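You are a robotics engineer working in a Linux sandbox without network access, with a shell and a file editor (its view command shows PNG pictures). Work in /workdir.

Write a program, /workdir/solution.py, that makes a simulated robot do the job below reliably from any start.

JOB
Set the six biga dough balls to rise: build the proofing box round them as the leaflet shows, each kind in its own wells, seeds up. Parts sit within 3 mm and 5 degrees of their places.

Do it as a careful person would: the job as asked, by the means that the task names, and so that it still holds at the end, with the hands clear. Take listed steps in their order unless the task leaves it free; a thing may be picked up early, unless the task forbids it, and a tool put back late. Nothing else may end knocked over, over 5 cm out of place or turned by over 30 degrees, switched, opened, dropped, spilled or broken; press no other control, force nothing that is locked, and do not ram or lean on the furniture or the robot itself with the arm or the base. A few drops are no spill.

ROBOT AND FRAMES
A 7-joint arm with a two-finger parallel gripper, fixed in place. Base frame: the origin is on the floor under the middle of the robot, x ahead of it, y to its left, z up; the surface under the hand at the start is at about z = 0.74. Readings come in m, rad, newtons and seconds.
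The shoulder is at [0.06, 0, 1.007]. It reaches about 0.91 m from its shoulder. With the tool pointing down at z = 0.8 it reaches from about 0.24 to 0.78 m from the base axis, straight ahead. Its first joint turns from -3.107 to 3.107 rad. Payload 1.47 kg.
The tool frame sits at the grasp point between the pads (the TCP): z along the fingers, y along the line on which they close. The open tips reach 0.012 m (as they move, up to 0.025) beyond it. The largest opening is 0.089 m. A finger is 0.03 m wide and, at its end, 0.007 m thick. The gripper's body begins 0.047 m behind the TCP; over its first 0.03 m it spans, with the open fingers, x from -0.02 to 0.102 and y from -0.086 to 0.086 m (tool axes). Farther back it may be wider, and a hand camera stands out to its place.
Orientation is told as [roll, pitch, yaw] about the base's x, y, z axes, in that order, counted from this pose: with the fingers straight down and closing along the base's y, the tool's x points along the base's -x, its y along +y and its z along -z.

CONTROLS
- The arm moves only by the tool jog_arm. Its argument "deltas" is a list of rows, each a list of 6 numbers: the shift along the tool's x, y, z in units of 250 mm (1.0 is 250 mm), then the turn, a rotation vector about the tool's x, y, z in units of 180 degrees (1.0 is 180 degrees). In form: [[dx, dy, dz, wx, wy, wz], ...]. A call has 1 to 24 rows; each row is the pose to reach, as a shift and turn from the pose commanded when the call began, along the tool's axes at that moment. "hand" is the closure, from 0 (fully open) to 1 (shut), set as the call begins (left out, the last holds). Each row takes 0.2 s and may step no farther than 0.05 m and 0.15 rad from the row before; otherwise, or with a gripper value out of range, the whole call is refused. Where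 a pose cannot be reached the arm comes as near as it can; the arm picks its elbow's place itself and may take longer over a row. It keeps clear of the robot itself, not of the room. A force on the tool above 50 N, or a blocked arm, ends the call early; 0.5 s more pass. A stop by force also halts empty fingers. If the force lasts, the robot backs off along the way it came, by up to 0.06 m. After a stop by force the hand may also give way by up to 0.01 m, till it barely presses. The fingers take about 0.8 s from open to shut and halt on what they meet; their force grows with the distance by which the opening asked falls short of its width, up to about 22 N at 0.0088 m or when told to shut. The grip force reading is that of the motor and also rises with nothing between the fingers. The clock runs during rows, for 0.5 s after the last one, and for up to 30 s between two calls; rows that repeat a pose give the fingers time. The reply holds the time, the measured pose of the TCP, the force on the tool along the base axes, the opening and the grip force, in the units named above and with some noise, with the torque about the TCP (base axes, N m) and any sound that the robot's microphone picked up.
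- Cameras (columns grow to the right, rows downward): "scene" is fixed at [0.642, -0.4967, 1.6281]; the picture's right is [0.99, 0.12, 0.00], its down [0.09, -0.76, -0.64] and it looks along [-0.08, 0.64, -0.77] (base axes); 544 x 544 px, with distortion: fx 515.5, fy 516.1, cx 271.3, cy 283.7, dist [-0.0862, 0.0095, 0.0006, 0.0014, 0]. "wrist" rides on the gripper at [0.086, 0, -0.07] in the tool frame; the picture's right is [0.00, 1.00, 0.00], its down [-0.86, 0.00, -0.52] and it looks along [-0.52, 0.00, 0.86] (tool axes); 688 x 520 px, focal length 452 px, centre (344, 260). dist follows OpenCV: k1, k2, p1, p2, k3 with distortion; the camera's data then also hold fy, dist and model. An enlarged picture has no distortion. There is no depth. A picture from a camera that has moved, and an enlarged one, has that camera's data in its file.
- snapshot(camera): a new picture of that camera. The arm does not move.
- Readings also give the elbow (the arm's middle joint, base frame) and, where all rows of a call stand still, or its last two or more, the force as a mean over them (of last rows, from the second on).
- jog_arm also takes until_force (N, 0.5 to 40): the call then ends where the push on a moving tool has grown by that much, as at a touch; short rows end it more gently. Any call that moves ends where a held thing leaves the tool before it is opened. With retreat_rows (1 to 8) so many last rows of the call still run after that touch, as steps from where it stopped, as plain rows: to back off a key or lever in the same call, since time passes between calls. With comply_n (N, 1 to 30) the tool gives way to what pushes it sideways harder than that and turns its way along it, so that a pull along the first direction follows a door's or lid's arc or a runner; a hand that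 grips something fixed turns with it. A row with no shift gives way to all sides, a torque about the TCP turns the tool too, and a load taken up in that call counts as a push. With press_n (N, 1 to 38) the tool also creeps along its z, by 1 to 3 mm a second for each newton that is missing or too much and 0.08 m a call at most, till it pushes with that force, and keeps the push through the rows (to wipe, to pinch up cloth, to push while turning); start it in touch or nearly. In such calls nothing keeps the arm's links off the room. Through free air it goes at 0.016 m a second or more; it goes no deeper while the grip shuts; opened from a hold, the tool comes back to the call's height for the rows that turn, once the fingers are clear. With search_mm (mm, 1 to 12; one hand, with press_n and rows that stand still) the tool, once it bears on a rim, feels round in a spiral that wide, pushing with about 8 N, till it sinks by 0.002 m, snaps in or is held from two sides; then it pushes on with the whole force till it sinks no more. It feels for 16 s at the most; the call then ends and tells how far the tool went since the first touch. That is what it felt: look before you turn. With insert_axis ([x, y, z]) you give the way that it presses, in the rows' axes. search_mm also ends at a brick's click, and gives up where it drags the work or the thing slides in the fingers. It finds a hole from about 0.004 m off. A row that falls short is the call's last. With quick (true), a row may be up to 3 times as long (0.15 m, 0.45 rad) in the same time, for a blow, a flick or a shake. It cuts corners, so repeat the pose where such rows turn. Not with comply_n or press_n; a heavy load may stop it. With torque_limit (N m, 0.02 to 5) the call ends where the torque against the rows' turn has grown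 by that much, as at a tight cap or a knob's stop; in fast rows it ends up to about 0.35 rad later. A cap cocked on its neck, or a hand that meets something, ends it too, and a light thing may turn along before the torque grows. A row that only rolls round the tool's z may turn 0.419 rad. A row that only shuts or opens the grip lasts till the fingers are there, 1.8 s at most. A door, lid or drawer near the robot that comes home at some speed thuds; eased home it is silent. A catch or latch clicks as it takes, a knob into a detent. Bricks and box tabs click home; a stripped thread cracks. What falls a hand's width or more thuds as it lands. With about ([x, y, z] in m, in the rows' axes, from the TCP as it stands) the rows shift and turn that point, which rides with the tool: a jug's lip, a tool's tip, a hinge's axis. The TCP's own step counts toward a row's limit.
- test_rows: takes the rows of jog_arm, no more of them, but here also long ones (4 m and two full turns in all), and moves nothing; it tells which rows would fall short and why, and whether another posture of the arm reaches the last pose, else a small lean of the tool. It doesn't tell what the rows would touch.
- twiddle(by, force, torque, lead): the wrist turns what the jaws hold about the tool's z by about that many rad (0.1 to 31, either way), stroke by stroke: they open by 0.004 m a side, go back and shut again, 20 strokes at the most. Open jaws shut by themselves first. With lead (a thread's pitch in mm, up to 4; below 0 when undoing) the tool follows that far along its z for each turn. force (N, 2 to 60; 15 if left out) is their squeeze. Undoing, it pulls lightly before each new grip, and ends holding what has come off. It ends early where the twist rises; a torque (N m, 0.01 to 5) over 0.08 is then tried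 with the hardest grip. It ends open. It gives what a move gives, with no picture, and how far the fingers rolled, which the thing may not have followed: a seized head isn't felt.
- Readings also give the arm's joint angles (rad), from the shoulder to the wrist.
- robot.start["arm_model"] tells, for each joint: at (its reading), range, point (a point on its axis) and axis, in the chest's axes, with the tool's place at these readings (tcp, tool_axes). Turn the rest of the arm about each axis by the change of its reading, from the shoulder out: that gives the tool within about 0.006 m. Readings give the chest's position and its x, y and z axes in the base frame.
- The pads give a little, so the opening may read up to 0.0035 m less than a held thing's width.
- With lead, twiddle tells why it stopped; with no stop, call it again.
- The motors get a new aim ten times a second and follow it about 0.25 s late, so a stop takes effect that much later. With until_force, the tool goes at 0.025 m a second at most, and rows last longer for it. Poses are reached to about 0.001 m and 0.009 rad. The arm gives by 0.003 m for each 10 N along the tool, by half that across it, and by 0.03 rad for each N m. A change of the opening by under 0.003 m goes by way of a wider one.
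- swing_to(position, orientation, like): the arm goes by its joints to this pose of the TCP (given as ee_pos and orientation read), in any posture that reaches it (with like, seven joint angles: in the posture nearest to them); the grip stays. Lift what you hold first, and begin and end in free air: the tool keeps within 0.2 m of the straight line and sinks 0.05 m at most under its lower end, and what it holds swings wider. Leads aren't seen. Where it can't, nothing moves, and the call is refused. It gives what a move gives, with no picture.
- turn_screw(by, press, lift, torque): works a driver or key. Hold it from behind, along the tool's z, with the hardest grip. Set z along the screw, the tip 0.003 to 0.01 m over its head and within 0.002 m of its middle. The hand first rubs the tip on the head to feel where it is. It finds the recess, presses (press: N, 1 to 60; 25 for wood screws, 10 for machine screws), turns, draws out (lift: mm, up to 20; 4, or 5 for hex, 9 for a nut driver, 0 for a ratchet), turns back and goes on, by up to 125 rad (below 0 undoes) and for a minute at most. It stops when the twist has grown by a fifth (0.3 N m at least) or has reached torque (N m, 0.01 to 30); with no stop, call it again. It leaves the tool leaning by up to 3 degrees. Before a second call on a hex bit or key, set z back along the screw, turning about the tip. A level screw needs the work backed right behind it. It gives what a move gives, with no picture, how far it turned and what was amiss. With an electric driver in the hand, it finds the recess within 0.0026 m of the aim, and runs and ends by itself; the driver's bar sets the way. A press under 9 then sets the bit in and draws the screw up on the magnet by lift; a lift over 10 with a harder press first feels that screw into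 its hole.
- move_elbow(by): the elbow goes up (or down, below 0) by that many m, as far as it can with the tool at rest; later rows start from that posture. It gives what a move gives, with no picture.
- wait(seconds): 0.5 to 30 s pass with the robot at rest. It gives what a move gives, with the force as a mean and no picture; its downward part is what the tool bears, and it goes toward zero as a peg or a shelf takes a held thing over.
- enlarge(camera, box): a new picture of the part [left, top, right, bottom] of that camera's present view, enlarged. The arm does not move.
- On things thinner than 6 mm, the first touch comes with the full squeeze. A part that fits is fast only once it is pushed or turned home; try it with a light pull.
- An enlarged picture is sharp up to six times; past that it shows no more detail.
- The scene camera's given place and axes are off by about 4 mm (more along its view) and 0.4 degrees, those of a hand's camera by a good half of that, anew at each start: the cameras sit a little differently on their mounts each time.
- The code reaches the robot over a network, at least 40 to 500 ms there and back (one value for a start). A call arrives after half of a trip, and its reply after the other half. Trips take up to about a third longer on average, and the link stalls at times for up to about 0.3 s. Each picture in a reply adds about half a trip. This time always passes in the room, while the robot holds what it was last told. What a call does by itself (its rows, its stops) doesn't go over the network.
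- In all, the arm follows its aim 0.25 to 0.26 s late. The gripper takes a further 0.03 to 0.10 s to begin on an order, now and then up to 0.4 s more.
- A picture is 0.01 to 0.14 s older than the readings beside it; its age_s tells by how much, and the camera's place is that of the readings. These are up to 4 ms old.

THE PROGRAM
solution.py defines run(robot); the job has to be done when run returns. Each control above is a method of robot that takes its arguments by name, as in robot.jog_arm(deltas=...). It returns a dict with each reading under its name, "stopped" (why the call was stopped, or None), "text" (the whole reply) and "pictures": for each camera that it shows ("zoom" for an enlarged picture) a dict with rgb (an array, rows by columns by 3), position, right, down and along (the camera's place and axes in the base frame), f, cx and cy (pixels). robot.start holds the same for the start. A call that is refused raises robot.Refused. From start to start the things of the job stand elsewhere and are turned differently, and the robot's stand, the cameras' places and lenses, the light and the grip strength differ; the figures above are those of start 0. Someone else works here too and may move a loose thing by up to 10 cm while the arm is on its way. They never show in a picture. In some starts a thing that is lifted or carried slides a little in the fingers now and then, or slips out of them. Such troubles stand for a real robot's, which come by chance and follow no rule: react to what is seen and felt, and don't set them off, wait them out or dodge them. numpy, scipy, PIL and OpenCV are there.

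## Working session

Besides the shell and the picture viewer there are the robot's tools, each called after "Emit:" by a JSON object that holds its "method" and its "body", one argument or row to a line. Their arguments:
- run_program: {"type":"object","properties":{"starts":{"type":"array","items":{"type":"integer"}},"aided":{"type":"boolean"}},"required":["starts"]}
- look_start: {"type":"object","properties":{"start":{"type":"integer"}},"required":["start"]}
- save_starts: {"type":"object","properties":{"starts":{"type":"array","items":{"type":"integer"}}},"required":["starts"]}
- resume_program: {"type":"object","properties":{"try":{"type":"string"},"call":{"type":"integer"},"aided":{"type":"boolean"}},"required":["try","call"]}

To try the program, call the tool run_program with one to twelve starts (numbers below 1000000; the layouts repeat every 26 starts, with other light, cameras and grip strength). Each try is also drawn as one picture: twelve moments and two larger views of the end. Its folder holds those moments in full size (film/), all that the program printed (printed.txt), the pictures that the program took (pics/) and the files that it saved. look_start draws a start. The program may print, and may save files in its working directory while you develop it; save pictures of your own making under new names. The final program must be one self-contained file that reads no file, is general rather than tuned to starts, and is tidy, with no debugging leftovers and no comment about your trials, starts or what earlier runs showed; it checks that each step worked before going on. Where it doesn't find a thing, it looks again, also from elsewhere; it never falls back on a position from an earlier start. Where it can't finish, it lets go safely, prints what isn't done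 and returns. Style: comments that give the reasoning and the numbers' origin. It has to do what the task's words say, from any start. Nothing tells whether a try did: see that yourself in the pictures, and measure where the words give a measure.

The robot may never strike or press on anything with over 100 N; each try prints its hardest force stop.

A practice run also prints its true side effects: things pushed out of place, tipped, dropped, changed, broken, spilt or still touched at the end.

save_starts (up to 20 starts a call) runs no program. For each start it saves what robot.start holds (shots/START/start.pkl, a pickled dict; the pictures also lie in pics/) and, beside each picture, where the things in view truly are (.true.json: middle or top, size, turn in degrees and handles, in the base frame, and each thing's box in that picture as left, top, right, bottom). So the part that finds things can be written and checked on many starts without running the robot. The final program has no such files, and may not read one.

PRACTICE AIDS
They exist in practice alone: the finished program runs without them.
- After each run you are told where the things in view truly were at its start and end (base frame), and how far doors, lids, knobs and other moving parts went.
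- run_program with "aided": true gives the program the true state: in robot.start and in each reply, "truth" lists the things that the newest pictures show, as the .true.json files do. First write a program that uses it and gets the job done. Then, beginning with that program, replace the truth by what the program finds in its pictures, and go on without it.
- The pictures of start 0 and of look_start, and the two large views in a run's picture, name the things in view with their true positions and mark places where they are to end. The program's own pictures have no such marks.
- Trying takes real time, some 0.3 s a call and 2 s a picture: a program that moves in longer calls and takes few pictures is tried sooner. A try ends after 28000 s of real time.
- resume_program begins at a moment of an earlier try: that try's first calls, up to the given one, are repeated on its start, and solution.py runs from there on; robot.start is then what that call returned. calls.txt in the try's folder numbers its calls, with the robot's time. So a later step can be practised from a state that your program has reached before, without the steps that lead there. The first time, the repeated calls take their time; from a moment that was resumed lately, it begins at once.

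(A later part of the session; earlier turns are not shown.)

```bash
cd /workdir; cat dev/src/75_watch.py dev/src/90_job.py
```

```text
# --------------------------------------------------------------------------------------
# Keeping track of where things are
# --------------------------------------------------------------------------------------

HOST_SLACK = (2 * MM, 2 * MM, 0, 0, 0, 0.008)       # for what has been measured well before
WORKSPACE = np.array([(-0.5, -1.1), (1.2, 1.1)])    # a little more than the arm can reach


class Missing(Trouble):
    def __init__(self, thing):
        super().__init__(f"the {thing.kind.name} is not where it was")
        self.thing = thing


def upright_frame(p):
    """The same pose of a round thing, spun about its own axis so that its y is level."""
    axis = p[:3, 2]
    return pose(p[:3, 3], turn(UP * np.arctan2(axis[1], axis[0])) @ turn((0, tilt_of(p), 0)))


def walls_behind(table, robot):
    """The table stands in a corner of the room: walls rise at its far side and its left end."""
    angle = cv2.minAreaRect(np.float32(table))[2] * DEG
    sides = [turn(UP * (angle + k * np.pi / 2))[:2, :2].T for k in range(4)]
    far, left = max(sides, key=lambda s: s[0] @ (table.mean(0) - robot))
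    return np.array([(*-side, (table @ side).max()) for side in (far, left)])


class Watcher(Cell):
    fruitless = 0                           # how often the whole table was searched in vain

    def one(self, kind):
        return next(t for t in self.things if t.kind is kind)

    def in_the_way(self, thing):
        return [(t.kind.shape, t.where) for t in self.others(thing) if not t.lost]

    def relocate(self, thing, where):
        """Notes a thing's new pose; what sits in it has come along."""
        for other in self.things:
            if other.rides_on(thing):
                other.where = where @ inverse(thing.where) @ other.where
        thing.where = upright_frame(where) if lies_over(where) else where

    def match(self, thing, where, views, reach, slack=None, sure=0.0):
        """Measures a thing near a pose; None if it is not there. sure asks for more support."""
        if slack is None:
            # What sits in its seat has a known height.
            slack = thing.kind.rest_slack * (1, 1, not thing.host, 1, 1, 1)
            slack[3:] *= thing.kind is not K_THERMOMETER or lies_over(where)
        if thing.kind.shape is BALL:
            found = locate_ball(where, views, slack[:3], self.in_the_way(thing))
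            return found.where if found.firm > 0.95 * thing.kind.proof(where) + sure / 3 else None
        # Seen from above, the base's upper and lower edges lie only 3 mm apart, so a match
        # right where it should be is preferred to one that is about as good.
        fits = [fit(thing.kind.shape, where, views, slack, r, self.in_the_way(thing),
                    level(*where[:3, 3], yaw_of(where)))
                for r in [1.5 * MM] * (thing.kind is K_BASE) + [reach]]
        found = fits[0] if fits[0].support > fits[-1].support - 0.08 else fits[-1]
        return found.where if found.support > 0.4 + sure and found.firm > 0.2 + sure else None

    def refit(self, thing, views, reach=6 * MM, slack=None, sure=0.0):
        """Measures a thing anew; if it is not quite where it was, looks round there first."""
        where = self.match(thing, thing.where, views, reach, slack, sure)
        if where is None:
            near = search(thing.kind.shape, thing.where, views[-1:], (0.014, 0.014, 0),
                          self.in_the_way(thing), finest=1 * MM, by_hue=in_box(thing.where))
            where = self.match(thing, near.where, views[-1:], reach, sure=max(sure, 0.2))
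        if where is None:
            raise Missing(thing)
        self.relocate(thing, where)

    def size_up(self, ball):
        """Looks at a ball from three sides to see how it lies."""
        middle = apply(ball.where, BALL.middle)
        facing = self.arm.bearing(middle)[0] + np.pi
        views = [self.look_at(middle, 0.24, facing + side, CAMERA_LEAN - slant * DEG)
                 for side, slant in ((-1.2, 40), (1.2, 40), (np.pi, 30))]
        found = lean_ball(ball.where, views, self.in_the_way(ball))
        if found.support < ball.kind.proof(ball.where):
            raise Missing(ball)
        self.relocate(ball, found.where)

    def survey(self, offset):
        """Pictures from straight above, along two arcs round the robot as far as the table goes.

        Walls may stand at its far edges, so the hand stays 0.1 m inside the part already seen."""
        arm, views = self.arm, []
        foot = arm.pivots[0] * (1, 1, 0)
        first = arm.bearing(self.robot.start["ee_pos"])[0] + offset
        spots = [foot + turn(UP * (first + 0.38 * k)) @ (radius, 0, TABLE)
                 for k in sorted(range(-7, 8), key=abs) for radius in (0.42, 0.66)]
        open_spots = [0]
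        while open_spots:
            spot = spots.pop(open_spots[0])
            try:
                views.append(self.look_at(spot, 0.54, arm.bearing(spot)[0] + np.pi))
            except Trouble:
                if not views:
                    raise
            self.lens.balance(views)
            bare = Overhead(views, WORKSPACE).bare_table()
            self.table = np.unique(np.vstack([self.table, bare]), axis=0)
            sides = ConvexHull(self.table).equations
            sides[:, 2] += 0.1 * (sides @ (*foot[:2], 1) < 0)
            open_spots = sorted((k for k, s in enumerate(spots) if (sides @ (*s[:2], 1)).max() < 0),
                                key=lambda k: np.linalg.norm(spots[k] - spot))
        self.walls = walls_behind(self.table, foot[:2])
        return views

    def seek(self, things, views, outline):
        """Looks in the views for those of the things that are lost, within an outline on the table."""
        overhead, base, block = Overhead(views, outline), self.one(K_BASE), self.one(K_BLOCK)
        for kind in KINDS:
            lost = [t for t in things if t.kind is kind and t.lost]
            if kind is K_RACK:
                self.place_stand()
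            if not (lost and kind.tint):
                continue
            riders = [t for t in self.things if t.rides_on(lost[0])]
            known = [(t.kind.shape, t.where) for t in self.others(None)
                     if not t.lost and t not in riders]
            seats = [(t.kind.shape, inverse(lost[0].where) @ t.where) for t in riders]
            box = base.where if not base.lost and distance(lost[0].where, base.where) < 0.25 else None
            for thing, where in zip(lost, overhead.identify(kind, known, len(lost), seats, box)):
                # Of the turns that look alike, the one nearest to how it stood.
                where = min((where @ turned for turned in kind.turns),
                            key=lambda p: abs(wrap(yaw_of(p) - yaw_of(thing.where))))
                self.relocate(thing, where)
                thing.lost, thing.host, thing.seat = False, None, None
                if kind is K_THERMOMETER and block.lost and tilt_of(where) < 30 * DEG:
                    block.where, block.lost = level(*where[:2, 3], TABLE), False    # hidden by the dial
                note("FOUND", kind.name, where[:3, 3] / MM, yaw_of(where) / DEG, tilt_of(where) / DEG)

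    def loose_panes(self):
        return [t for t in self.others(None) if t.kind in PANES and not (t.lost or t.host)]

    def place_stand(self):
        stand, panes = self.one(K_RACK), [t.where for t in self.loose_panes()]
        if len(panes) == 4:
            stand.where, stand.lost = level(*np.mean(panes, 0)[:2, 3], TABLE, yaw_of(panes[0])), False

    def confirm(self, views):
        """Measures anew all that stands loose; what is in view but not in its place is lost."""
        for thing in self.others(None):
            if thing.kind.tint and not (thing.lost or thing.host):
                found = pin_down(thing.kind, thing.where, views, self.in_the_way(thing))
                if found.support > thing.kind.proof(found.where):
                    self.relocate(thing, found.where)
                elif found.support:
                    note("LOST", thing.kind.name, found.support)
                    thing.lost = True

    def take_stock(self):
        """Looks over the whole table, if need be a second time from other places."""
        views = []
        for offset in (0, 0.19):
            views += self.survey(offset)
            self.confirm(views)
            self.seek(self.things, views, self.table)
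            if not any(t.lost for t in self.things if t.kind.grips or t.kind is K_BASE):
                break
        return views

    def look_round(self, thing, place):
        """Looks for a thing near a place. Another worker moves it by 0.1 m at most."""
        point = apply(place, thing.kind.shape.middle)
        near = self.table[np.hypot(*(self.table - point[:2]).T) < 0.25]
        facing, views = self.arm.bearing(point)[0] + np.pi, []
        for side, slant in ((0, 0), (1.3, 20), (-1.3, 20), (np.pi, 10)):
            views.append(self.look_at(point, 0.28 + thing.kind.shape.radius, facing + side,
                                      CAMERA_LEAN - slant * DEG))
            if len(views) > 1:
                self.seek([thing], views, np.vstack([near, point[:2]]))
                if not thing.lost:
                    return

    def find(self, *kinds):
        """Makes sure that all things of these kinds are known."""
        for thing in [t for kind in kinds for t in self.things if t.kind is kind]:
            if thing.lost and thing.where[2, 3] > 0:        # it has been seen before
                self.look_round(thing, thing.where)
            if thing.lost and thing.kind is FLOURED and not self.one(K_BOARD).lost:
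                self.look_round(thing, self.one(K_BOARD).where)     # white on white, from near
            if thing.lost:
                self.take_stock()
            if thing.lost:
                self.fruitless += 1
                raise Trouble(f"a {thing.kind.name} is nowhere to be seen")

    def calibrate(self, views):
        """Fits the camera's mounting to the base, seen from all round."""
        base = self.one(K_BASE)
        middle = base.where[:3, 3] + 0.05 * UP
        facing = self.arm.bearing(middle)[0] + np.pi
        close = [self.look_at(middle, 0.33, facing + side, CAMERA_LEAN - slant * DEG)
                 for side, slant in ((-2.2, 15), (-1, 35), (0, 0), (1, 35), (2.2, 15))]
        base.where = level(*base.where[:2, 3], TABLE, yaw_of(base.where))
        for reach in (8 * MM, 3 * MM):
            base.where = fit(BASE, base.where, views + close, (0.01, 0.01, 0.002, 0, 0, 0.05),
                             reach, lens_slack=[0.003] * 3 + [0.006] * 3).where
        if any(self.match(base, base.where, [view], 3 * MM, HOST_SLACK) is None for view in close):
            self.lens.fix = np.eye(4)
            raise Missing(base)
        for thing in self.others(base):
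            if not thing.lost and thing.kind.grips and thing.kind is not K_THERMOMETER:
                found = pin_down(thing.kind, thing.where, views + close, self.in_the_way(thing))
                thing.where = found.where if found.support > 0.45 else thing.where


# --------------------------------------------------------------------------------------
# The job
# --------------------------------------------------------------------------------------

def seat_at(x, y, z, yaw=0):
    return level(x * MM, y * MM, z * MM, yaw * DEG)


def well(column, row):
    return seat_at(column * WELL_X, row * WELL_Y, WELL_FLOOR)


# The leaflet's steps as (part, what takes it, its seat there). The tile goes in before the
# rails of the same step, which would leave the fingers no room.
STEPS = [(K_TILE, K_BASE, seat_at(0, 0, PLATE_TOP)),
         (K_RAIL, K_BASE, seat_at(0, 50, PLATE_TOP)), (K_RAIL, K_BASE, seat_at(0, -50, PLATE_TOP)),
         (K_PAN, K_BASE, seat_at(0, 0, PAN_LEVEL)),
         (FLOURED, K_PAN, well(0, 1)), (FLOURED, K_PAN, well(0, -1)),
         (POPPY, K_PAN, well(1, 1)), (POPPY, K_PAN, well(-1, -1)),
         (FLAX, K_PAN, well(-1, 1)), (FLAX, K_PAN, well(1, -1)),
         (K_LONG, K_BASE, seat_at(0, 85.5, PLATE_TOP)),
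         (K_LONG, K_BASE, seat_at(0, -85.5, PLATE_TOP)),
         (K_SHORT, K_BASE, seat_at(115.5, 0, PLATE_TOP, 90)),
         (K_SHORT, K_BASE, seat_at(-115.5, 0, PLATE_TOP, 90)),
         (K_LID, K_BASE, seat_at(0, 0, POST_TOP - 8)),
         (K_THERMOMETER, K_LID, seat_at(0, 0, KNOB_TOP - 58.5))]


class Job(Builder):
    drawn = 0.0                             # how far the pane stand has been drawn nearer
    missed = None                           # the thing that was last missed

    def set_stand(self):
        """A pane can only be drawn straight out of its slot, and an upright hand may not
        reach the far ones. Then the stand is slid nearer by its nearest pane, and slid back
        before the last panes leave it."""
        arm, panes = self.arm, self.loose_panes()
        handle = min(panes, key=lambda t: arm.bearing(t.where[:3, 3])[1])
        inward = turn(UP * yaw_of(handle.where))[:, 1]
        inward *= np.sign(inward @ (arm.pivots[0] - handle.where[:3, 3]))

        def grips(pane, drawn):
            where = shifted(pane.where, inward * (drawn - self.drawn))
            return [grip for grip in pane.kind.grips if self.reaches(where @ grip.tool)]

        needed = next((d for d in np.arange(0, 0.13, 0.01) if all(grips(t, d) for t in panes)), 0)
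        if needed > self.drawn + 2 * MM or (needed < self.drawn - 0.015 and len(panes) <= 2):
            needed += 5 * MM * (needed > 0)
            grip = self.choose_grip(handle, handle.where, [handle.where], grips(handle, needed))
            if not grip:
                raise Bump("there is no way to slide the pane stand")
            self.grasp(handle, grip)
            start = arm.tool
            arm.jog(Arm.line(arm.aim, shifted(arm.aim, inward * (needed - self.drawn)), 5 * MM),
                    until_force=15)
            slid = inward @ (arm.tool - start)[:3, 3]
            note("slid", slid / MM, needed / MM)
            self.drawn += slid
            for thing in panes + [self.one(K_RACK)]:
                thing.where = shifted(thing.where, inward * slid)
            self.open_and_leave(grip.width + APPROACH_PLAY)

    def fetch(self, kind, host, seat):
        """Takes a part of this kind, in a grip in which it can be set in its seat. Where
        there is none, the part is first laid down in a handier way."""
        goal = host.where @ seat
        loose = [t for t in self.things if t.kind is kind]
        loose = [t for t in loose if t.seat is seat] or [t for t in loose if not t.host]
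        # One that has fallen into the box goes first. The outer panes go before the inner
        # ones, as the stand tips and jams when its last pane is drawn from an end.
        loose.sort(key=lambda t: (distance(t.where, host.where) > 0.13,
                                  -distance(t.where, self.one(K_RACK).where)))
        if kind in PANES and not loose[0].host:
            self.set_stand()
        for thing in loose:
            if kind.shape is BALL:
                self.size_up(thing)
            grip = self.choose_grip(thing, thing.where, [goal])
            if grip:
                return self.take(thing, grip)
        for thing in loose:
            places = [p for p in self.resting_places(thing) if self.choose_grip(thing, p, [goal])]
            grip = self.choose_grip(thing, thing.where, places)
            if grip:
                self.take(thing, grip)
                self.lay_down(places)
                raise Trouble(f"the {kind.name} had to be laid down first")
        raise Bump(f"there is no way to take the {kind.name}")

    def misfit(self, thing, views):
        """What is wrong with how a part sits, if anything, with a margin on the 3 mm and 5 degrees."""
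        self.refit(thing.host, views, 3 * MM, HOST_SLACK)
        place = thing.host.where @ thing.seat
        # A height needs two views. A ball that is over its well's middle lies on its floor.
        rise = 3 if len(views) > 1 and thing.kind.shape is not BALL else 0
        slack = thing.kind.rest_slack * (1, 1, rise, 1, 1, 1)
        self.refit(thing, views, slack=slack)
        off = inverse(place) @ thing.where
        skew = abs(wrap(yaw_of(off), np.pi)) if len(thing.kind.turns) == 2 else 0
        note("check", off[:3, 3] / MM, skew / DEG, tilt_of(off) / DEG)
        if np.hypot(*off[:2, 3]) > 2.3 * MM or abs(off[2, 3]) > 2.5 * MM or skew > 2 * DEG:
            return f"the {thing.kind.name} lies {np.linalg.norm(off[:3, 3]) / MM:.1f} mm off"

    def check(self, thing):
        """Looks whether the part lies in its place: from where the hand is and, if that
        leaves a doubt, from two sides. A ball is only measured well from straight above."""
        place = thing.where
        middle = apply(place, thing.kind.shape.middle)
        views = [self.look_at(middle, 0.2) if thing.kind.shape is BALL else self.picture()]
        try:
            if not self.misfit(thing, views):
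                return
        except Missing:
            pass
        self.relocate(thing, place)
        facing = self.arm.bearing(middle)[0] + np.pi
        views = [self.look_at(middle, 0.28, facing + side, CAMERA_LEAN - 20 * DEG)
                 for side in (-1.2, 1.2)] + views * (thing.kind.shape is BALL)
        fault = self.misfit(thing, views)
        if fault:
            raise Trouble(fault)

    def recover(self, trouble):
        print(f"Trying again: {trouble}.")
        note("TROUBLE", trouble)
        if self.held and not self.holds():
            thing, self.held = self.held, None
            thing.where, thing.lost = at_height(self.arm.tool @ self.in_hand, TABLE), True
        elif self.held and isinstance(trouble, BadGrip) and self.held.kind not in PANES:
            self.lay_down(self.resting_places(self.held))
        if isinstance(trouble, Missing):
            # What sits in the box has most likely been moved along with it.
            along = trouble.thing.host and trouble.thing is not self.missed
            (self.one(K_BASE) if along else trouble.thing).lost = True
            self.missed = trouble.thing
        if isinstance(trouble, Bump):
            self.take_stock()

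    def persist(self, action, *arguments):
        """Tries an action until it works. After two hard knocks something unseen is in the
        way, and going on would do harm."""
        trouble = None
        for _ in range(8):
            try:
                if trouble:
                    self.recover(trouble)
                return action(*arguments)
            except (Trouble, self.robot.Refused) as caught:
                trouble = caught
            if self.arm.knocks >= 2 or self.fruitless >= 2:
                break
        raise Trouble(trouble)

    def get_ready(self):
        views = [] if len(self.walls) else self.take_stock()
        self.find(K_BASE)
        self.calibrate(views)

    def put(self, kind, host, seat):
        self.find(K_BASE, host.kind, kind)
        if not self.held:
            self.fetch(kind, host, seat)
        thing = self.held
        self.set_down(host, seat)
        self.check(thing)

    def step(self, kind, host_kind, seat):
        if kind is K_THERMOMETER:
            self.one(kind).lost = True      # from high up, its thin stem was hardly seen
        self.persist(self.put, kind, self.one(host_kind), seat)

    def stand_back(self):
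        """Puts down what is still held, a pane in its stand, and lifts the hand clear."""
        if self.held and self.holds():
            pane = self.held.kind in PANES
            self.lay_down([self.held.home] if pane else self.resting_places(self.held))
        self.held = None
        self.rise()
        self.arm.move(self.arm.within_reach(raised(self.arm.aim, 0.05)))


def run(robot):
    job, done = Job(robot), 0
    try:
        job.persist(job.get_ready)
        for step in STEPS:
            job.step(*step)
            done += 1
        print("The proofing box is built round the six dough balls.")
    except Trouble as trouble:
        print(f"Giving up: {trouble}.")
        print("Not in place: " + ", ".join(kind.name for kind, _, _ in STEPS[done:]) + ".")
    finally:
        job.stand_back()
```

```bash
cd /workdir; cat dev/src/80_skills.py; cat dev/x_debug.py dev/x_run.py dev/tr.sh dev/lg.sh
```

```text
# --------------------------------------------------------------------------------------
# Choosing grips
# --------------------------------------------------------------------------------------

APPROACH_PLAY = 10 * MM     # the fingers come down this much wider than the part
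RELEASE_PLAY = 4 * MM       # and leave this much wider, as there is little room in the box
LAST_STRETCH = 0.04         # so far they come and go along their own direction


class Planner(Watcher):
    def reaches(self, tool):
        """Whether the arm can work at this pose and lift a part from there. A grip is chosen
        with more to spare, as the part will not sit in it quite as planned."""
        spare = 0.11 if self.held else 0.16
        if any(self.arm.posture(p, spare) is None for p in (tool, raised(tool, 0.03))):
            return False
        lifted = self.arm.within_reach(at_height(tool, self.ceiling() + 0.1))
        return all(self.arm.posture(p) is not None for p in (backed(tool, LAST_STRETCH), lifted))

    def effort(self, tool, width, play, cloud, limit):
        """How awkward it is to bring the hand, open by width and play, to this pose and to
        close it on width; inf where that is over limit."""
        lean, gap = lean_of(tool), width + play
        least = 4 * MM / max(limit - 3 * lean ** 2, 1e-6)       # the room that limit asks for
        least = max(least, 1.0 * MM)
        if lean > (66 if self.held else 58) * DEG or least > 12 * MM:
            return np.inf
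        room = min(self.room(tool, gap, cloud), 12 * MM)
        if room < least or not self.reaches(tool) or self.room(tool, width, cloud) <= 0:
            return np.inf
        near = backed(tool, LAST_STRETCH)
        top = self.aloft(backed(near, 0.02), gap, False)
        for p in [backed(tool, LAST_STRETCH / 2), near, *Arm.line(near, top)]:
            room = min(room, self.room(p, gap, cloud))
            if room < least:
                return np.inf
        return np.inf if self.arm.posture(top) is None else 4 * MM / room + 3 * lean ** 2

    def best_place(self, thing, in_hand, width, places, limit=99):
        """Of the places, with all the turns that leave the part the same, the easiest."""
        best, chosen = limit, None
        for place in places:
            cloud = self.obstacles(thing, place)
            for turned in thing.kind.turns:
                tool = place @ turned @ inverse(in_hand)
                cost = self.effort(tool, width, RELEASE_PLAY, cloud, best - 0.01)
                if cost < best:
                    best, chosen = cost, place @ turned
        return best, chosen

    def choose_grip(self, thing, where, places, grips=None):
        """The grip that is easiest both for taking a thing at where and for setting it down
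        at one of the places, or None."""
        cloud, placing, best, chosen = self.obstacles(thing, where), {}, 99, None
        grips = thing.kind.grips if grips is None else grips
        for grip in sorted(grips, key=lambda g: g.cost + lean_of(where @ g.taking)):
            # Grips that differ only by a turn that leaves the part the same set it down alike.
            alike = min(tuple((t @ grip.tool).round(4).flat) for t in thing.kind.turns)
            limit = best - grip.cost - placing.get(alike, 0.33) - 0.01
            cost = self.effort(where @ grip.taking, grip.width, APPROACH_PLAY, cloud, limit)
            if cost < limit:
                if alike not in placing:
                    placing[alike] = self.best_place(thing, inverse(grip.tool), grip.width,
                                                     places, best)[0]
                if grip.cost + cost + placing[alike] < best:
                    best, chosen = grip.cost + cost + placing[alike], grip
        return chosen

    def resting_places(self, thing):
        """Places for a thing at the most open spot in easy reach or, if it does not fit
        there, the place that it came from."""
        spots = self.table[::7]
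        spots = spots[np.abs(np.hypot(*(spots - self.arm.pivots[0, :2]).T) - 0.48) < 0.1]
        sides = ConvexHull(self.table).equations
        room = np.min([KDTree(self.obstacles(thing)[:, :2]).query(spots)[0],
                       -(spots @ sides[:, :2].T + sides[:, 2]).max(1),
                       self.from_walls(spots) - 0.1], axis=0)       # the hand needs that much
        x, y = spots[room.argmax()]
        if room.max() < thing.kind.shape.radius + 0.01:
            return [thing.home]
        if thing.kind is K_THERMOMETER:
            # With its stem pointing away, the hand leans outward to take it.
            outward = np.r_[x, y] - self.arm.pivots[0, :2]
            return [p for p in thermometer_rests(x, y) if p[:2, 2] @ outward < -0.2][::2]
        return [level(x, y, TABLE, yaw * DEG) for yaw in range(0, 180, 30)]


# --------------------------------------------------------------------------------------
# Taking and setting down
# --------------------------------------------------------------------------------------

class Bump(Trouble):
    """The hand touched something where all should be free."""


class BadGrip(Trouble):
    """The part has to be put down and taken anew."""


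class Builder(Planner):
    def creep(self, goal, step=0.02):
        """A straight move near other things. A light touch ends it, and the hand goes back."""
        start = self.arm.aim
        stop = self.arm.jog(Arm.line(start, goal, step) + [goal], until_force=4)
        if stop and distance(self.arm.tool, goal) > 2.5 * MM:
            self.arm.move(start, step=0.02)
            raise Bump("the hand touched something on its way")

    def grasp(self, thing, grip):
        """Closes the hand on a thing, measuring its place twice on the way down."""
        arm, gap = self.arm, grip.width + APPROACH_PLAY
        self.rise()
        if abs(arm.asked_gap - gap) > 1 * MM:
            arm.set_gap(gap)
        self.travel(self.aloft(backed(thing.where @ grip.taking, LAST_STRETCH + 0.02), gap, False))
        views = [self.picture()]
        self.refit(thing, views)
        self.creep(backed(thing.where @ grip.taking, LAST_STRETCH))
        views.append(self.picture())
        # A pane matches fairly well anywhere along its length, so more is asked of it.
        self.refit(thing, views, 3 * MM, sure=0.3 * (thing.kind in PANES))
        self.creep(thing.where @ grip.taking, 5 * MM)
        self.shut_on(thing, grip)

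    def take(self, thing, grip):
        arm = self.arm
        self.grasp(thing, grip)
        self.held, self.grip = thing, grip
        self.in_hand = inverse(arm.tool) @ thing.where @ grip.taking @ inverse(grip.tool)
        thing.home = thing.home if thing.host else thing.where
        thing.host = thing.seat = None
        arm.move(raised(arm.aim, 0.03), step=0.012)
        self.rise()
        self.see_load(6 * MM)

    def shut_on(self, thing, grip):
        """Hard parts get the full grip. Dough gets about half: the force grows with the
        opening asked falling short of the width, by 2.5 N a millimetre."""
        arm, soft = self.arm, thing.kind.shape is BALL
        arm.set_gap(grip.width - (6 if soft else 20) * MM)
        if soft and arm.gap < grip.width - 2 * MM:
            arm.set_gap(arm.gap - 5.5 * MM)
        if not self.holds() or not -(12 if soft else 4.5) * MM < arm.gap - grip.width < 3 * MM:
            note("shut to", arm.gap / MM)
            self.open_and_leave(max(grip.width, arm.gap) + APPROACH_PLAY)
            raise Missing(thing)

    def holds(self):
        return self.arm.gap > self.arm.asked_gap + 1.2 * MM

    def open_and_leave(self, gap):
        self.arm.set_gap(gap)
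        self.held = None
        self.arm.move(backed(self.arm.aim, LAST_STRETCH), step=0.015)
        self.rise()

    def see_load(self, reach):
        """Takes a picture and measures in it how the part sits in the fingers."""
        view, kind = self.picture(), self.held.kind
        view.load, last = [], view.tool @ self.in_hand
        pads = view.tool @ pose((0, 0, tip_depth(view.gap) - 10 * MM))

        def measure(slid, swung):
            """A match from one first guess, rated lower the less likely its movement is."""
            guess = raised(pads @ pose(axes=turn((0, swung * DEG, 0))) @ inverse(pads) @ last, -slid * MM)
            found = fit(kind.shape, guess, [view], kind.hand_slack, reach, frame=pads)
            moved = found.where @ inverse(last)
            shift = (apply(moved, pads[:3, 3]) - pads[:3, 3]) / MM
            doubt = np.linalg.norm(shift * (1, 1, 0.2)) + 0.4 * np.linalg.norm(turn_vector(moved)) / DEG
            return found.support - 0.01 * doubt, found

        # It may have slid down between the pads, or swung about the line that joins them.
        if kind.shape is BALL:
            # Only its size tells a ball's distance, and poorly, so a shift counts as a slide.
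            found = search(BALL, raised(last, -4 * MM), [view], (0, 2 * MM, 6 * MM),
                           axes=turn(UP * yaw_of(pads)), by_hue=True)
        else:
            rated = [measure(0, 0)]
            for swings, enough in (((0,), 0.72), ((-5, 5), 0.6), ((-28, -22, -16, -10, 10, 16, 22, 28), 0.4)):
                if max(score for score, _ in rated) < enough + 0.1 * (kind is not K_PAN):
                    rated += [measure(slid, swung) for slid in (0, 4, 8, 12) for swung in swings]
            found = max(rated, key=lambda r: r[0])[1]
        if not self.holds() or found.support < 0.28:
            raise BadGrip(f"the {kind.name} is not seen in the hand")
        self.in_hand, view.load = inverse(view.tool) @ found.where, [(kind.shape, found.where)]
        return view

    def height_over(self, place):
        return (self.arm.tool @ self.in_hand)[2, 3] - place[2, 3]

    def sink(self, depth, step, force=3):
        """Goes straight down until the load touches; returns whether it did."""
        count = max(int(np.ceil(depth / step)), 1)
        stop = self.arm.jog([raised(self.arm.aim, -depth * (k + 1) / count) for k in range(count)],
                            until_force=force)
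        if not self.holds():
            raise Trouble(f"the {self.held.kind.name} slipped out")
        return bool(stop)

    def enter(self, place, entry):
        """Lowers the load from just over the seat's rim to just under it, if it will go."""
        arm, free = self.arm, self.arm.feel()
        rim = raised(arm.aim, entry - self.height_over(place))
        for sweep in range(3):
            touched = self.sink(arm.aim[2, 3] - rim[2, 3] + 3 * MM, 1 * MM)
            push = arm.feel() - free
            note("entry", touched, push, push[3:] @ place[:3, 1], (self.height_over(place) - entry) / MM)
            if not touched and push[2] < 1.5 and abs(push[3:] @ place[:3, 1]) < 0.1:
                # A pane caught by one end swings in the fingers with hardly any force.
                before = self.in_hand
                if self.held.kind in PANES:
                    self.see_load(3 * MM)
                swung = turn_vector(self.in_hand @ inverse(before))[1]
                note("swung", swung / MM)
                return abs(swung) < 0.014
            if sweep < 2:
                # Caught on the rim: lean on it lightly and sweep across the slot.
                size = (1 + 0.5 * sweep) * MM
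                arm.jog([shifted(rim, place[:3, :3] @ (x * size, y * size, -1.5 * MM))
                         for x in (0, 1, -1) for y in (0, 1, 2, 1, 0, -1, -2, -1)][1:]
                        + [raised(rim, -1.5 * MM)])
        return False

    def bed(self, place, unsure):
        """Lowers the load until it rests, slowly over the last stretch; returns how far it
        then is above its place. A pane rubs in its slots, so it is pushed harder."""
        force = 7 if self.held.kind in PANES else 3
        for _ in range(5):
            before = self.height_over(place)
            if not (before - unsure > 5 * MM and self.sink(before - unsure, 5 * MM, force)):
                self.sink(self.height_over(place) + 3 * MM, 1 * MM, force)
            left = self.height_over(place)
            note("left", left / MM)
            if left < 3 * MM or left > before - 1 * MM:
                break
        return left

    def centre(self, place):
        """The arm wanders by a millimetre or so as it sinks. Where no seat guides the load,
        it is lifted a little and set down again if that has happened."""
        for _ in range(2):
            miss = (place - self.arm.tool @ self.in_hand)[:3, 3] * (1, 1, 0)
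            note("centre", miss / MM)
            if np.linalg.norm(miss) < 1.2 * MM:
                return
            up = raised(self.arm.aim, 2 * MM)
            self.arm.move(up, shifted(up, whole_steps(miss, SHIFT_STEP)))
            self.sink(4 * MM, 1 * MM)

    def let_go(self, place):
        self.relocate(self.held, place)
        self.open_and_leave(self.grip.width + RELEASE_PLAY)

    def easiest(self, places):
        """The place for the load. If it sits deeper in the hand than was planned, the fingers
        may touch before it does, and it then drops the last millimetres."""
        for drop in (0, 2 * MM, 4 * MM):
            place = self.best_place(self.held, self.in_hand, self.grip.width,
                                    [raised(p, drop) for p in places])[1]
            if place is not None:
                return raised(place, -drop)
        raise BadGrip(f"the {self.held.kind.name} cannot be set down as it is held")

    def lay_down(self, places):
        """Puts the load down on the table: at one of the places or else as it hangs.
        It may roll or rock there, so it has to be looked for again."""
        arm, thing = self.arm, self.held
        try:
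            tool = self.easiest(places) @ inverse(self.in_hand)
        except BadGrip:
            tool = pose(axes=tool_axes(arm.bearing(places[0][:3, 3])[0] + np.pi))
            load = apply(tool @ self.in_hand, thing.kind.shape.cloud)
            tool[:3, 3] = places[0][:3, 3] - (*load.mean(0)[:2], min(load[:, 2].min(), -0.025))
        self.travel(self.aloft(tool, arm.gap, True))
        self.creep(raised(tool, 0.025))
        self.sink(0.03, 1.5 * MM)
        self.let_go(arm.tool @ self.in_hand)
        thing.lost = True

    def set_down(self, host, seat):
        """Sets the load in a seat of host. Load and host are measured in the same pictures,
        so the arm's own errors, a millimetre or so, drop out."""
        arm, thing, kind = self.arm, self.held, self.held.kind
        place = self.easiest([host.where @ seat])
        turned = inverse(host.where) @ place
        # A ball that lay askew hangs lower than it seems to.
        unsure = (14 if kind.shape is BALL else 5) * MM
        over = raised(turned, kind.entry + unsure)
        # The camera looks back under the hand, so from beyond the seat it sees more of host.
        # The pan hangs to one side and hides that side, so it is moved farther that way.
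        above = self.aloft(place @ inverse(self.in_hand), arm.gap, True)
        beyond = above[:3, :3] @ (0.05, self.in_hand[1, 3] * (kind is K_PAN), 0) * (1, 1, 0)
        self.travel(next((p for p in (shifted(above, beyond), shifted(above, beyond / 2))
                          if arm.posture(p) is not None), above))
        from_above = self.see_load(6 * MM)
        self.refit(host, [from_above], 5 * MM, HOST_SLACK)
        # The picture tells least well how far the load is from the camera, so further tries
        # are made a little nearer and farther.
        for aside in np.array([0, 1, -1]) * kind.doubt:
            tool = host.where @ over @ inverse(self.in_hand)
            arm.move(at_height(tool, arm.aim[2, 3]))
            self.creep(tool)
            close = self.picture() if kind.shape is BALL else self.see_load(3 * MM)
            # From so near, little of host is left to see.
            self.refit(host, [from_above, close], 3 * MM, HOST_SLACK, sure=-0.15)
            tool = host.where @ over @ inverse(self.in_hand)
            arm.settle(shifted(tool, aside * unit(tool[:3, 0] * (1, 1, 0))), self.in_hand[:3, 3])
            start, place = arm.aim, host.where @ turned
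            if kind.entry == 0 or self.enter(place, kind.entry):
                # With half of its stem in the hole, the thermometer slides home by itself.
                if self.bed(place, unsure) < (kind.entry / 2 if kind is K_THERMOMETER else 3.5 * MM):
                    if kind.entry == 0 or kind is K_LID:
                        self.centre(place)
                    thing.host, thing.seat = host, seat
                    return self.let_go(place)
            arm.move(start, step=0.02)
            if kind.shape is BALL:
                break
        raise BadGrip(f"the {kind.name} does not go in")


import pickle, time, traceback
LOG = []
def note(*a):
    def f(x):
        if isinstance(x, (np.ndarray, list, tuple)):
            try: return np.array2string(np.asarray(x, float), precision=2, suppress_small=True, separator=',').replace(' ', '')
            except Exception: return str(x)
        if isinstance(x, float): return '%.4g' % x
        return str(x)
    with open('log.txt', 'a') as o: o.write(' '.join(f(x) for x in a) + '\n')
SHAPES = {id(v): k for k, v in list(globals().items()) if isinstance(v, Shape)}
_fit = fit
def fit(shape, where, views, slack, *a, **k):
    r = _fit(shape, where, views, slack, *a, **k)
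    fr = k.get('frame', a[2] if len(a) > 2 else None)
    fr = where if fr is None else fr
    d = inverse(fr) @ r.where @ inverse(where) @ fr
    if not QUIET:
        note('  fit', SHAPES.get(id(shape)), [getattr(v, 'n', -1) for v in views], 'd', d[:3, 3] / MM, turn_vector(d) / MM, 'sup %.2f %.2f' % (r.support, r.firm), 'at', r.where[:3, 3] / MM, '%.2f' % (yaw_of(r.where) / DEG))
        LOG.append(('fit', SHAPES.get(id(shape)), where, r.where, [getattr(v, 'n', -1) for v in views], views[0].lens.fix.copy(), r.support, fr, slack))
    return r
_search = search
def search(shape, where, views, spans, *a, **k):
    r = _search(shape, where, views, spans, *a, **k)
    if not QUIET:
        note('  search', SHAPES.get(id(shape)), [getattr(v, 'n', -1) for v in views], 'd', (r.where - where)[:3, 3] / MM, 'sup %.2f %.2f' % (r.support, r.firm), 'at', r.where[:3, 3] / MM)
        LOG.append(('fit', SHAPES.get(id(shape)), where, r.where, [getattr(v, 'n', -1) for v in views], views[0].lens.fix.copy(), r.support, where, spans))
    return r
QUIET = False; WALL = {}; T0 = time.time()
class Spy:
    limit = 150
    def __init__(s, robot):
        s.r, s.n, s.start, s.Refused, s.truth = robot, 0, robot.start, robot.Refused, {}
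        s.keep(robot.start)
        if 'arm_model' not in s.start: note('no arm model'); s.start = {**s.start, 'arm_model': MODEL}
    def keep(s, r):
        for t in r.get('truth', []): s.truth[(t['name'], tuple(np.round(t['centre'], 2)))] = t
    def __getattr__(s, name):
        def call(**k):
            s.n += 1
            if s.n > s.limit: raise SystemError('call limit')
            t0 = time.time(); r = getattr(s.r, name)(**k); s.keep(r); s.last = r
            WALL[name] = WALL.get(name, 0) + time.time() - t0
            if name in ('snapshot', 'enlarge'): note('#%d' % s.n, name, k)
            else:
                o = {a: b for a, b in k.items() if a not in ('deltas', 'like', 'position', 'orientation')}
                extra = [l for l in r['text'].split('\n') if any(w in l.lower() for w in ('sound', 'heard', 'short', 'left the', 'thud', 'click'))]
                note('#%d' % s.n, '%.1f' % r['clock'], name, len(k.get('deltas', [])), o or '', np.array(r['ee_pos']) / MM, 'F', r['force'], r['moment'], 'gap %.1f/%.0fN' % (r['finger_gap'] / MM, r['gripper_force']), 'q3 %.2f' % r['joint angles'][2], (r['stopped'] or '')[:70], *extra)
            return r
        return call
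_picture = Cell.picture
def picture(self, *a, **k):
    v = _picture(self, *a, **k); v.n = self.robot.n; v.truth = self.robot.last.get('truth')
    LOG.append(('view', v.n, v.tool, v.gap, v.truth))
    return v
Cell.picture = picture
def dump():
    pickle.dump(LOG, open('log.pkl', 'wb'))
def save(c, n):
    si = lambda t: [k for k, s in enumerate(STEPS) if s[2] is t.seat]
    st = dict(n=n, call=c.robot.n, clock=c.arm.reading['clock'], fix=c.lens.fix, cast=c.lens.cast, aim=c.arm.aim, asked=c.arm.asked_gap, table=c.table[::5].astype(np.float16), walls=c.walls, drawn=c.drawn, ee=c.robot.start['ee_pos'],
              model=(c.arm.rest, c.arm.rest_tool, c.arm.pivots, c.arm.axes, c.arm.limits),
              things=[(t.kind.name, t.where, c.things.index(t.host) if t.host else -1, si(t), t.lost) for t in c.things])
    LOG.append(('state', st)); dump(); note('wall %.0f cpu %.0f' % (time.time() - T0, time.process_time()), *['%s %.0f' % x for x in WALL.items()])
def restore(c, st):
    a = c.arm; a.rest, a.rest_tool, a.pivots, a.axes, a.limits = st["model"]
    c.lens.fix, c.lens.cast, c.table = st['fix'], st['cast'], st['table'].astype(float); c.walls = st.get('walls', c.walls); c.drawn = st.get('drawn', 0); c.arm.aim = st['aim']; c.arm.asked_gap = st['asked']
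    for t, (k, w, h, si, lost) in zip(c.things, st['things']):
        t.home = w; t.where, t.host, t.seat, t.lost = w, c.things[h] if h >= 0 else None, STEPS[si[0]][2] if si else None, lost
def resume(c):
    restore(c, STATE); c.robot.n = STATE['call'] - 1; c.robot.start = {**c.robot.start, 'ee_pos': STATE['ee']}
    return STATE['n']


def run(robot):
    robot = Spy(robot)
    try: job(robot)
    except Exception: print(traceback.format_exc()[-500:])
    dump()
def job(robot):
    c = Job(robot); first = 0
    if robot.start['clock'] > 1:
        first = resume(c)
    else:
        c.persist(c.get_ready)
        print('lost', [t.kind.name for t in c.things if t.lost])
    LOG.append(('lens', c.lens.fix))
    try:
        for n, step in list(enumerate(STEPS))[first:LAST]:
            if n in SKIP: continue
            note('=====', n, step[0].name, 'after call', robot.n); save(c, n); robot.limit = robot.n + 170
            c.step(*step)
        save(c, LAST); print('DONE', robot.n)
    except Trouble as t:
        print('GIVE UP at', n, t)
    robot.limit = 1e9
    c.stand_back()
LAST = 16; SKIP = ()
#!/bin/bash
# tr.sh RUN k before [width]: the lines before the k-th trouble
f=$(ls -d runs/$1*|head -1)/log.txt; n=$(grep -n TROUBLE $f | sed -n "$2p" | cut -d: -f1)
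head -n $n $f | grep -v "snapshot\|^settle" | tail -n $3 | sed -E "s/jog_arm/j/; s/swing_to 0/sw/; s/ q3 [-0-9.]*//; s/\{'hand': ([0-9.]{1,5})[0-9]*\}/h\1/; s/\{'until_force': ([0-9.]*)\}/u\1/; s/stopped in row ([0-9]*): the force.*/TOUCH\1/; s/ +/ /g" | cut -c1-${4:-130}
#!/bin/bash
# lg.sh RUN from to : compact log between two call numbers
awk -v a=$2 -v b=$3 '/^#/{n=substr($1,2)+0} n>=a&&n<=b' runs/$1*/log.txt | grep -v snapshot | sed -E "s/jog_arm/j/; s/ q3 [-0-9.]*//; s/\{'hand': ([0-9.]{1,5})[0-9]*\}/h\1/; s/\{'until_force': ([0-9.]*)\}/u\1/; s/stopped in row ([0-9]*): the force.*/TOUCH\1/" | cut -c1-${4:-150}
```

```bash
cd /workdir; cat dev/src/50_vision.py dev/src/55_match.py
```

```text
# --------------------------------------------------------------------------------------
# Pictures, and fitting shapes to them
# --------------------------------------------------------------------------------------

def hand_boxes(gap):
    """The hand as (low corner, high corner) boxes in the tool frame, in m."""
    g, tip = gap / 2 / MM, tip_depth(gap) / MM
    spread = 52 + 34 * gap / FULL_GAP
    boxes = []
    for s in (1, -1):
        boxes += [((-16, 16), (s * g, s * (g + 7.5)), (tip - 41, tip)),             # pad
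                  ((-9, 9), (s * g, s * (g + 14.5)), (tip - 41, tip - 8.5)),        # its back
                  ((-14, 14), (s * g, s * (g + 19)), (tip - 56, tip - 40)),         # knuckle
                  ((-10, 10), (s * g, s * (g + 36)), (-60, tip - 52))]              # link
    boxes += [((-10, 10), (-spread, spread), (-95, tip - 59)),                      # outer links
              ((-28, 28), (-53, 53), (-100, -47)), ((-42, 42), (-55, 55), (-290, -100)),
              ((28, 112), (-15, 15), (-128, -66)),                                  # camera
              ((-56, -28), (-18, 18), (-124, -83))]                                 # rear box
    return np.sort(np.array(boxes, float), axis=2).transpose(0, 2, 1) * MM


class Lens:
    """The correction from a camera's reported pose to its true one, and its colour cast."""

    def __init__(self):
        self.fix, self.cast = np.eye(4), np.zeros(2, np.float32)

    def balance(self, views):
        """Takes the green of the table as the zero of all hues."""
        hues = np.vstack([view.hues[view.free > 0][::7] for view in views])
        self.cast = np.median(hues[(hues < -0.04).all(1)], axis=0)


def blurred(image, sigma):
    return cv2.GaussianBlur(image, (0, 0), sigma)


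def despeckled(image, size):
    """The image without its bright specks of up to size pixels."""
    size = int(np.clip(size, 3, 41)) | 1
    return cv2.morphologyEx(image, cv2.MORPH_OPEN,
                            cv2.getStructuringElement(cv2.MORPH_ELLIPSE, (size, size)))


class View:
    """One picture, with the camera's pose and the hand's at that moment."""

    def __init__(self, reading, camera, lens):
        picture = reading["pictures"][camera]
        self.lens, self.tool, self.gap = lens, tool_pose(reading), reading["finger_gap"]
        self.rgb = blurred(picture["rgb"].astype(np.float32), 0.6)
        # Ratios of colours stay the same in light and shade, hence the logarithm.
        self.log = np.log(self.rgb + 6)
        self.hues = self.log[..., ::2] - self.log[..., 1:2]
        axes = np.column_stack([picture["right"], picture["down"], picture["along"]])
        self.reported = pose(picture["position"], Rotation.from_matrix(axes).as_matrix())
        self.focal = np.array([picture["f"], picture.get("fy", picture["f"])])
        self.centre = np.array([picture["cx"], picture["cy"]]) - 0.5
        self.size = np.array(self.rgb.shape[1::-1])
        self.load = []                      # (shape, pose) of what the hand holds
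        self.free = np.ones(self.rgb.shape[:2], np.uint8)
        for low, high in hand_boxes(self.gap)[:8]:
            corners = list(itertools.product(*zip(low - 1.5 * MM, high + 1.5 * MM)))
            pixels, depth = self.project(apply(self.tool, corners))
            if depth.min() > 0:
                cv2.fillConvexPoly(self.free, cv2.convexHull(pixels.astype(np.int32)), 0)

    @property
    def camera(self):
        return self.reported @ self.lens.fix

    @property
    def eye(self):
        return self.camera[:3, 3]

    def project(self, points):
        local = apply(inverse(self.camera), points)
        depth = local[..., 2]
        return self.centre + self.focal * local[..., :2] / np.maximum(depth, 1e-3)[..., None], depth

    def on_level(self, pixels, z):
        """The points at height z that the pixels show."""
        flat = (np.asarray(pixels, float) - self.centre) / self.focal
        rays = np.concatenate([flat, np.ones_like(flat[..., :1])], -1) @ self.camera[:3, :3].T
        return self.eye + rays * ((z - self.eye[2]) / rays[..., 2:])

    def cover(self, parts):
        """A mask of the pixels that the parts, given as (shape, pose), take up."""
        mask = np.zeros_like(self.free)
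        for shape, where in parts:
            for solid in shape.solids:
                pixels, depth = self.project(apply(where, solid.corners))
                if depth.min() > 0.01:
                    cv2.fillConvexPoly(mask, cv2.convexHull(pixels.round().astype(np.int32)), 1)
        return cv2.dilate(mask, np.ones((5, 5), np.uint8))

    def shows(self, points, border=3):
        """Which points lie in the picture and not behind a finger."""
        pixels, depth = self.project(points)
        good = (depth > 0.02) & ((pixels > border) & (pixels < self.size - 1 - border)).all(-1)
        u, v = pixels[good].round().astype(int).T
        good[good] = self.free[v, u] > 0
        return good


def sample(image, pixels):
    pixels = pixels.astype(np.float32)
    return cv2.remap(image, pixels[..., 0], pixels[..., 1], cv2.INTER_LINEAR,
                     borderMode=cv2.BORDER_REPLICATE)


def visible_edges(view, shape, where, hiding, most=700):
    """The shape's edge points that the view shows; hiding lists (shape, pose) in the way."""
    rows = shape.edges(apply(inverse(where), view.eye))
    rows = rows[view.shows(apply(where, rows[:, 0]))]
    rows = rows[::len(rows) // most + 1]
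    for other, place in [*hiding, *view.load]:
        if len(rows):
            back = inverse(place)
            rows = rows[other.entry(apply(back, view.eye), apply(back @ where, rows[:, 0])) > 0.995]
    return rows


def edge_normals(view, where, rows):
    """For each edge point, the direction in the picture that leads outward across it."""
    points = apply(where, rows[:, 0])
    tangent, outward = (view.project(points + 1e-4 * rows[:, k] @ where[:3, :3].T)[0]
                        - view.project(points)[0] for k in (1, 2))
    normal = unit(tangent)[:, ::-1] * (1, -1)
    return normal * np.where(np.sum(normal * outward, 1) < 0, -1, 1)[:, None]


def find_edges(view, where, rows, window):
    """Looks across each expected edge, within window pixels, for the steepest step.

    Returns the pixels found, the outward normals and the steps' strengths (0 for none)."""
    pixels, normal = view.project(apply(where, rows[:, 0]))[0], edge_normals(view, where, rows)
    tangent = normal[:, ::-1] * (1, -1)
    offsets = np.arange(-window - 1, window + 1.01, 0.5)
    across = pixels[:, None] + offsets[:, None] * normal[:, None]
    profile = sum(sample(view.rgb, across + k * tangent[:, None]) for k in (-1.2, 0, 1.2)) / 3
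    fall = profile[:, :-2] - profile[:, 2:]
    fall = np.where(rows[:, 3].any(1, keepdims=True), np.sum(fall * rows[:, 3:], 2),
                    np.linalg.norm(fall, axis=2))
    left, middle, right = fall[:, :-2], fall[:, 1:-1], fall[:, 2:]
    offsets = offsets[2:-2]
    peaks = np.where((middle >= left) & (middle > right), np.maximum(middle, 0), 0)
    best = np.argmax(peaks * np.exp(-0.7 * (offsets / window) ** 2), axis=1)
    index = np.arange(len(rows)), best
    bend = np.minimum(left[index] - 2 * middle[index] + right[index], -1e-6)
    found = offsets[best] + 0.5 * np.clip(0.5 * (left[index] - right[index]) / bend, -0.5, 0.5)
    return pixels + found[:, None] * normal, normal, peaks[index]


WEAKEST_EDGE = 2.5                        # grey levels per pixel; the grain stays below it

# A pose matched to pictures. support tells from 0 to 1 how well all its edges were found,
# firm the same for those that most surely tell whether it is still there.
Fit = namedtuple("Fit", "where support firm")


def fit(shape, where, views, slack, reach, hiding=(), frame=None, lens_slack=(0,) * 6):
    """Moves a shape until its edges lie on those in the views, first looking reach (m) far.

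    slack holds how far it may be from the first guess, as three shifts (m) and three turns
    (rad) along the axes of frame; a 0 holds that direction. With lens_slack the camera's
    mounting is fitted too."""
    frame = pose(where[:3, 3]) if frame is None else frame
    slack = np.r_[slack, lens_slack]
    free, lens = slack > 0, views[0].lens
    first, first_fix, state = where, lens.fix, np.zeros(12)
    for number, share in enumerate((1, 0.7, 0.45, 0.25, 0, 0)):
        if number % 2 == 0:
            edges = [visible_edges(view, shape, where, hiding) for view in views]
        matches, strength, window = [], [], []
        for view, rows in zip(views, edges):
            if len(rows):
                # Errors count in pixels, or in the shape's own roughness where that is more.
                scale = view.focal[0] / np.median(view.project(apply(where, rows[:, 0]))[1])
                least = max(1.0, shape.rough * scale)
                wide = max(share * reach * scale, 2 * least)
                pixels, normal, step = find_edges(view, where, rows, wide)
                matches.append((view, rows[:, 0], pixels, normal / least))
                strength, window = np.r_[strength, step], np.r_[window, [wide / least] * len(rows)]
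        if not matches:
            lens.fix = first_fix
            return Fit(first, 0, 0)
        weight = (strength > WEAKEST_EDGE) * np.minimum(strength / (np.median(strength) + 1), 1)
        for cut in (window, window * 0.7, np.maximum(window * 0.5, 1.2)):
            errors, jacobians = [], []
            for view, local, pixels, normal in matches:
                points = apply(where, local)
                seen = apply(inverse(view.camera), points)
                errors.append(np.sum(normal * (pixels - view.project(points)[0]), 1))
                pull = normal * view.focal / seen[:, 2:]
                pull = np.c_[pull, -np.sum(pull * seen[:, :2], 1) / seen[:, 2]]
                in_frame = pull @ view.camera[:3, :3].T @ frame[:3, :3]
                lever = apply(inverse(frame), points) - state[:3]
                jacobians.append(np.c_[in_frame, np.cross(lever, in_frame),
                                       -pull, -np.cross(seen, pull)])
            error, jacobian = np.concatenate(errors), np.vstack(jacobians)[:, free]
            # Neighbouring edge points share their errors, so each counts for little.
            w = 0.3 * weight * np.maximum(1 - (error / cut) ** 2, 0) ** 2
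            prior = 1 / slack[free] ** 2
            state[free] += np.linalg.solve(jacobian.T @ (w[:, None] * jacobian) + np.diag(prior),
                                           jacobian.T @ (w * error) - prior * state[free])
            where = frame @ pose(state[:3], turn(state[3:6])) @ inverse(frame) @ first
            lens.fix = first_fix @ pose(state[6:9], turn(state[9:]))
    # A part that has slid along its length still matches its long edges, so both sorts of
    # edge must be found, and in the newest view, unless that hides them.
    found = (np.abs(error) < 1.2) & (weight > 0)
    newest, lengthwise = found[len(found) - len(edges[-1]):], np.abs(edges[-1][:, 1, 0]) > 0.7
    firm = min((newest[sort].sum() + 2) / (sort.sum() + 2) for sort in (lengthwise, ~lengthwise))
    return Fit(where, found.sum() / max(len(found), 100), firm)


SEED_LINE = 14 * MM                       # the seeds reach down to about a ball's widest part


def ball_share(hues, inside, outside):
    """For each pixel, from 0 to 1, how much commoner its hue is inside a ball than outside."""
    bins = np.clip(hues / 0.015 + 64, 0, 127).astype(int) @ (128, 1)

    def frequency(mask):
        counts = np.bincount(bins[mask], minlength=128 * 128).reshape(128, 128)
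        return blurred(counts / max(mask.sum(), 1), 1.5).ravel() + 1e-5

    return np.float32(frequency(inside) / (frequency(inside) + frequency(outside)))[bins]


def outline_scores(view, shape, where, shifts, hiding, width, by_hue):
    """For each shift of a shape, how well its edges stand out in the view (0 to 1), and the
    share of them that can be seen. Colours are compared width (m) either side of an edge."""
    rows = visible_edges(view, shape, where, hiding, most=110)
    if len(rows) < 12:
        return np.zeros((2, len(shifts)))
    pixels, depth = view.project(apply(where, rows[:, 0]) + shifts[:, None])
    scale = view.focal[0] / np.median(depth)
    across = max(width * scale, 1.0)
    normal = edge_normals(view, where, rows) * across
    # Only the part of the picture that is needed gets filtered.
    low = np.clip(pixels.min((0, 1)) - 10 * MM * scale, 0, view.size - 8).astype(int)
    high = np.clip(pixels.max((0, 1)) + 10 * MM * scale, 8, view.size).astype(int)
    part, at = np.s_[low[1]:high[1], low[0]:high[0]], pixels - low

    def step(picture):
        picture = blurred(picture, 0.5 * across)
        return sample(picture, at - normal) - sample(picture, at + normal)

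    def contrast(picture):
        change = step(picture)
        grey = change.mean(2, keepdims=True)
        size = np.sqrt(np.square(grey[..., 0]) + 4 * np.square(change - grey).sum(2))
        return size / (size + 0.1)          # a faint edge counts nearly as much as a sharp one

    score = contrast(view.log[part])
    if shape is BALL:
        # Seeds make edges everywhere, so the seeded part is judged without its specks.
        plain = despeckled(view.log[part], SPECK * scale)
        score = np.where(rows[:, 0, 2] > SEED_LINE, contrast(plain), score)
        if by_hue:
            free, span = view.free[part] > 0, np.abs(shifts).max()
            middle = view.project(apply(where, BALL.middle))[0] - low
            radius = np.hypot(*(np.indices(free.shape)[::-1] - middle[:, None, None])) / scale
            share = ball_share(view.hues[part], free & (radius < max(20 * MM - span, 10 * MM)),
                               free & (np.abs(radius - 33.5 * MM - span / 2) < 6.5 * MM))
            score = 0.3 * score + 0.7 * step(share)
        else:
            # Specks beyond the outline show that it is in the wrong place.
            specks = blurred(np.minimum((view.log[part] - plain).mean(2), 0.3), MM * scale)
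            score -= 2 * sample(specks, at + unit(normal) * 3 * MM * scale)
    seen = sample(view.free, pixels) * ((pixels > 2) & (pixels < view.size - 3)).all(2)
    return np.array([(score * seen).sum(1) / np.maximum(seen.sum(1), 0.7 * len(rows)),
                     np.full(len(shifts), min(len(rows) / 60, 1))])


def search(shape, where, views, spans, hiding=(), axes=np.eye(3), finest=0.5 * MM, by_hue=False):
    """Tries all shifts within spans (m, along axes), first on a coarse grid, then on finer
    ones round the best. Unlike fit, this cannot be caught by a wrong edge nearby.

    by_hue is for a ball seen against the pan, whose rings and gleams make edges too."""
    spans, step = np.array(spans, float), max(max(spans) / 8, 2 * MM)
    while True:
        steps = [step * np.arange(-n, n + 1) for n in np.floor(spans / step + 0.5)]
        shifts = np.stack(np.meshgrid(*steps), -1).reshape(-1, 3) @ axes.T
        score, share = np.stack([outline_scores(view, shape, where, shifts, hiding,
                                                max(0.6 * step, MM), by_hue) for view in views], 1)
        mean = (score * share).sum(0) / np.maximum(share.sum(0), 1)
        best = np.argmax(mean)
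        where = shifted(where, shifts[best])
        if step <= finest:
            return Fit(where, mean[best], score[-1, best])
        spans, step = np.minimum(spans, step), step / 2


def in_box(where):
    """Whether a pose lies higher than the board, and so on the box's base or above it."""
    return where[2, 3] > TABLE + (PLATE_TOP - 1.5) * MM


def locate_ball(where, views, spans, hiding):
    """A ball's size tells its distance only to a few millimetres. So where it is found
    near the height of the table, the board or a well's floor, it is taken to stand on that."""
    found = search(BALL, where, views, spans, hiding, by_hue=in_box(where))
    for z in TABLE + np.array([0, BOARD.box[1, 2], (PAN_LEVEL + WELL_FLOOR) * MM]):
        if spans[2] and abs(found.where[2, 3] - z) < 4 * MM and tilt_of(where) < DEG:
            return search(BALL, at_height(found.where, z), views, (4 * MM, 4 * MM, 0), hiding,
                          by_hue=in_box(where))
    return found


def lean_ball(where, views, hiding):
    """A ball may lean on an edge or lie on its sloping underside, and would lie so in its
    well too. Seen from all round, its flattened outline tells the tilt to some 10 degrees.
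    Small tilts count as none, as the ball rocks upright from them."""
    def match(lean, middle, span):
        axes = turn((*lean, 0))
        return search(BALL, pose(middle - axes @ BALL.middle, axes), views, (span,) * 3, hiding,
                      by_hue=in_box(where)), lean

    upright = best = match(np.zeros(2), apply(where, BALL.middle), 6 * MM)
    for step in np.array([30, 16, 10, 6]) * DEG:
        middle = apply(best[0].where, BALL.middle)
        best = max([best] + [match(best[1] + change, middle, 2 * MM) for change in circle(step, sides=6)],
                   key=lambda m: m[0].support)
    note("lean", tilt_of(best[0].where) / DEG, upright[0].support, best[0].support, apply(best[0].where, BALL.middle) / MM)
    return (best if tilt_of(best[0].where) > 17 * DEG else upright)[0]
```

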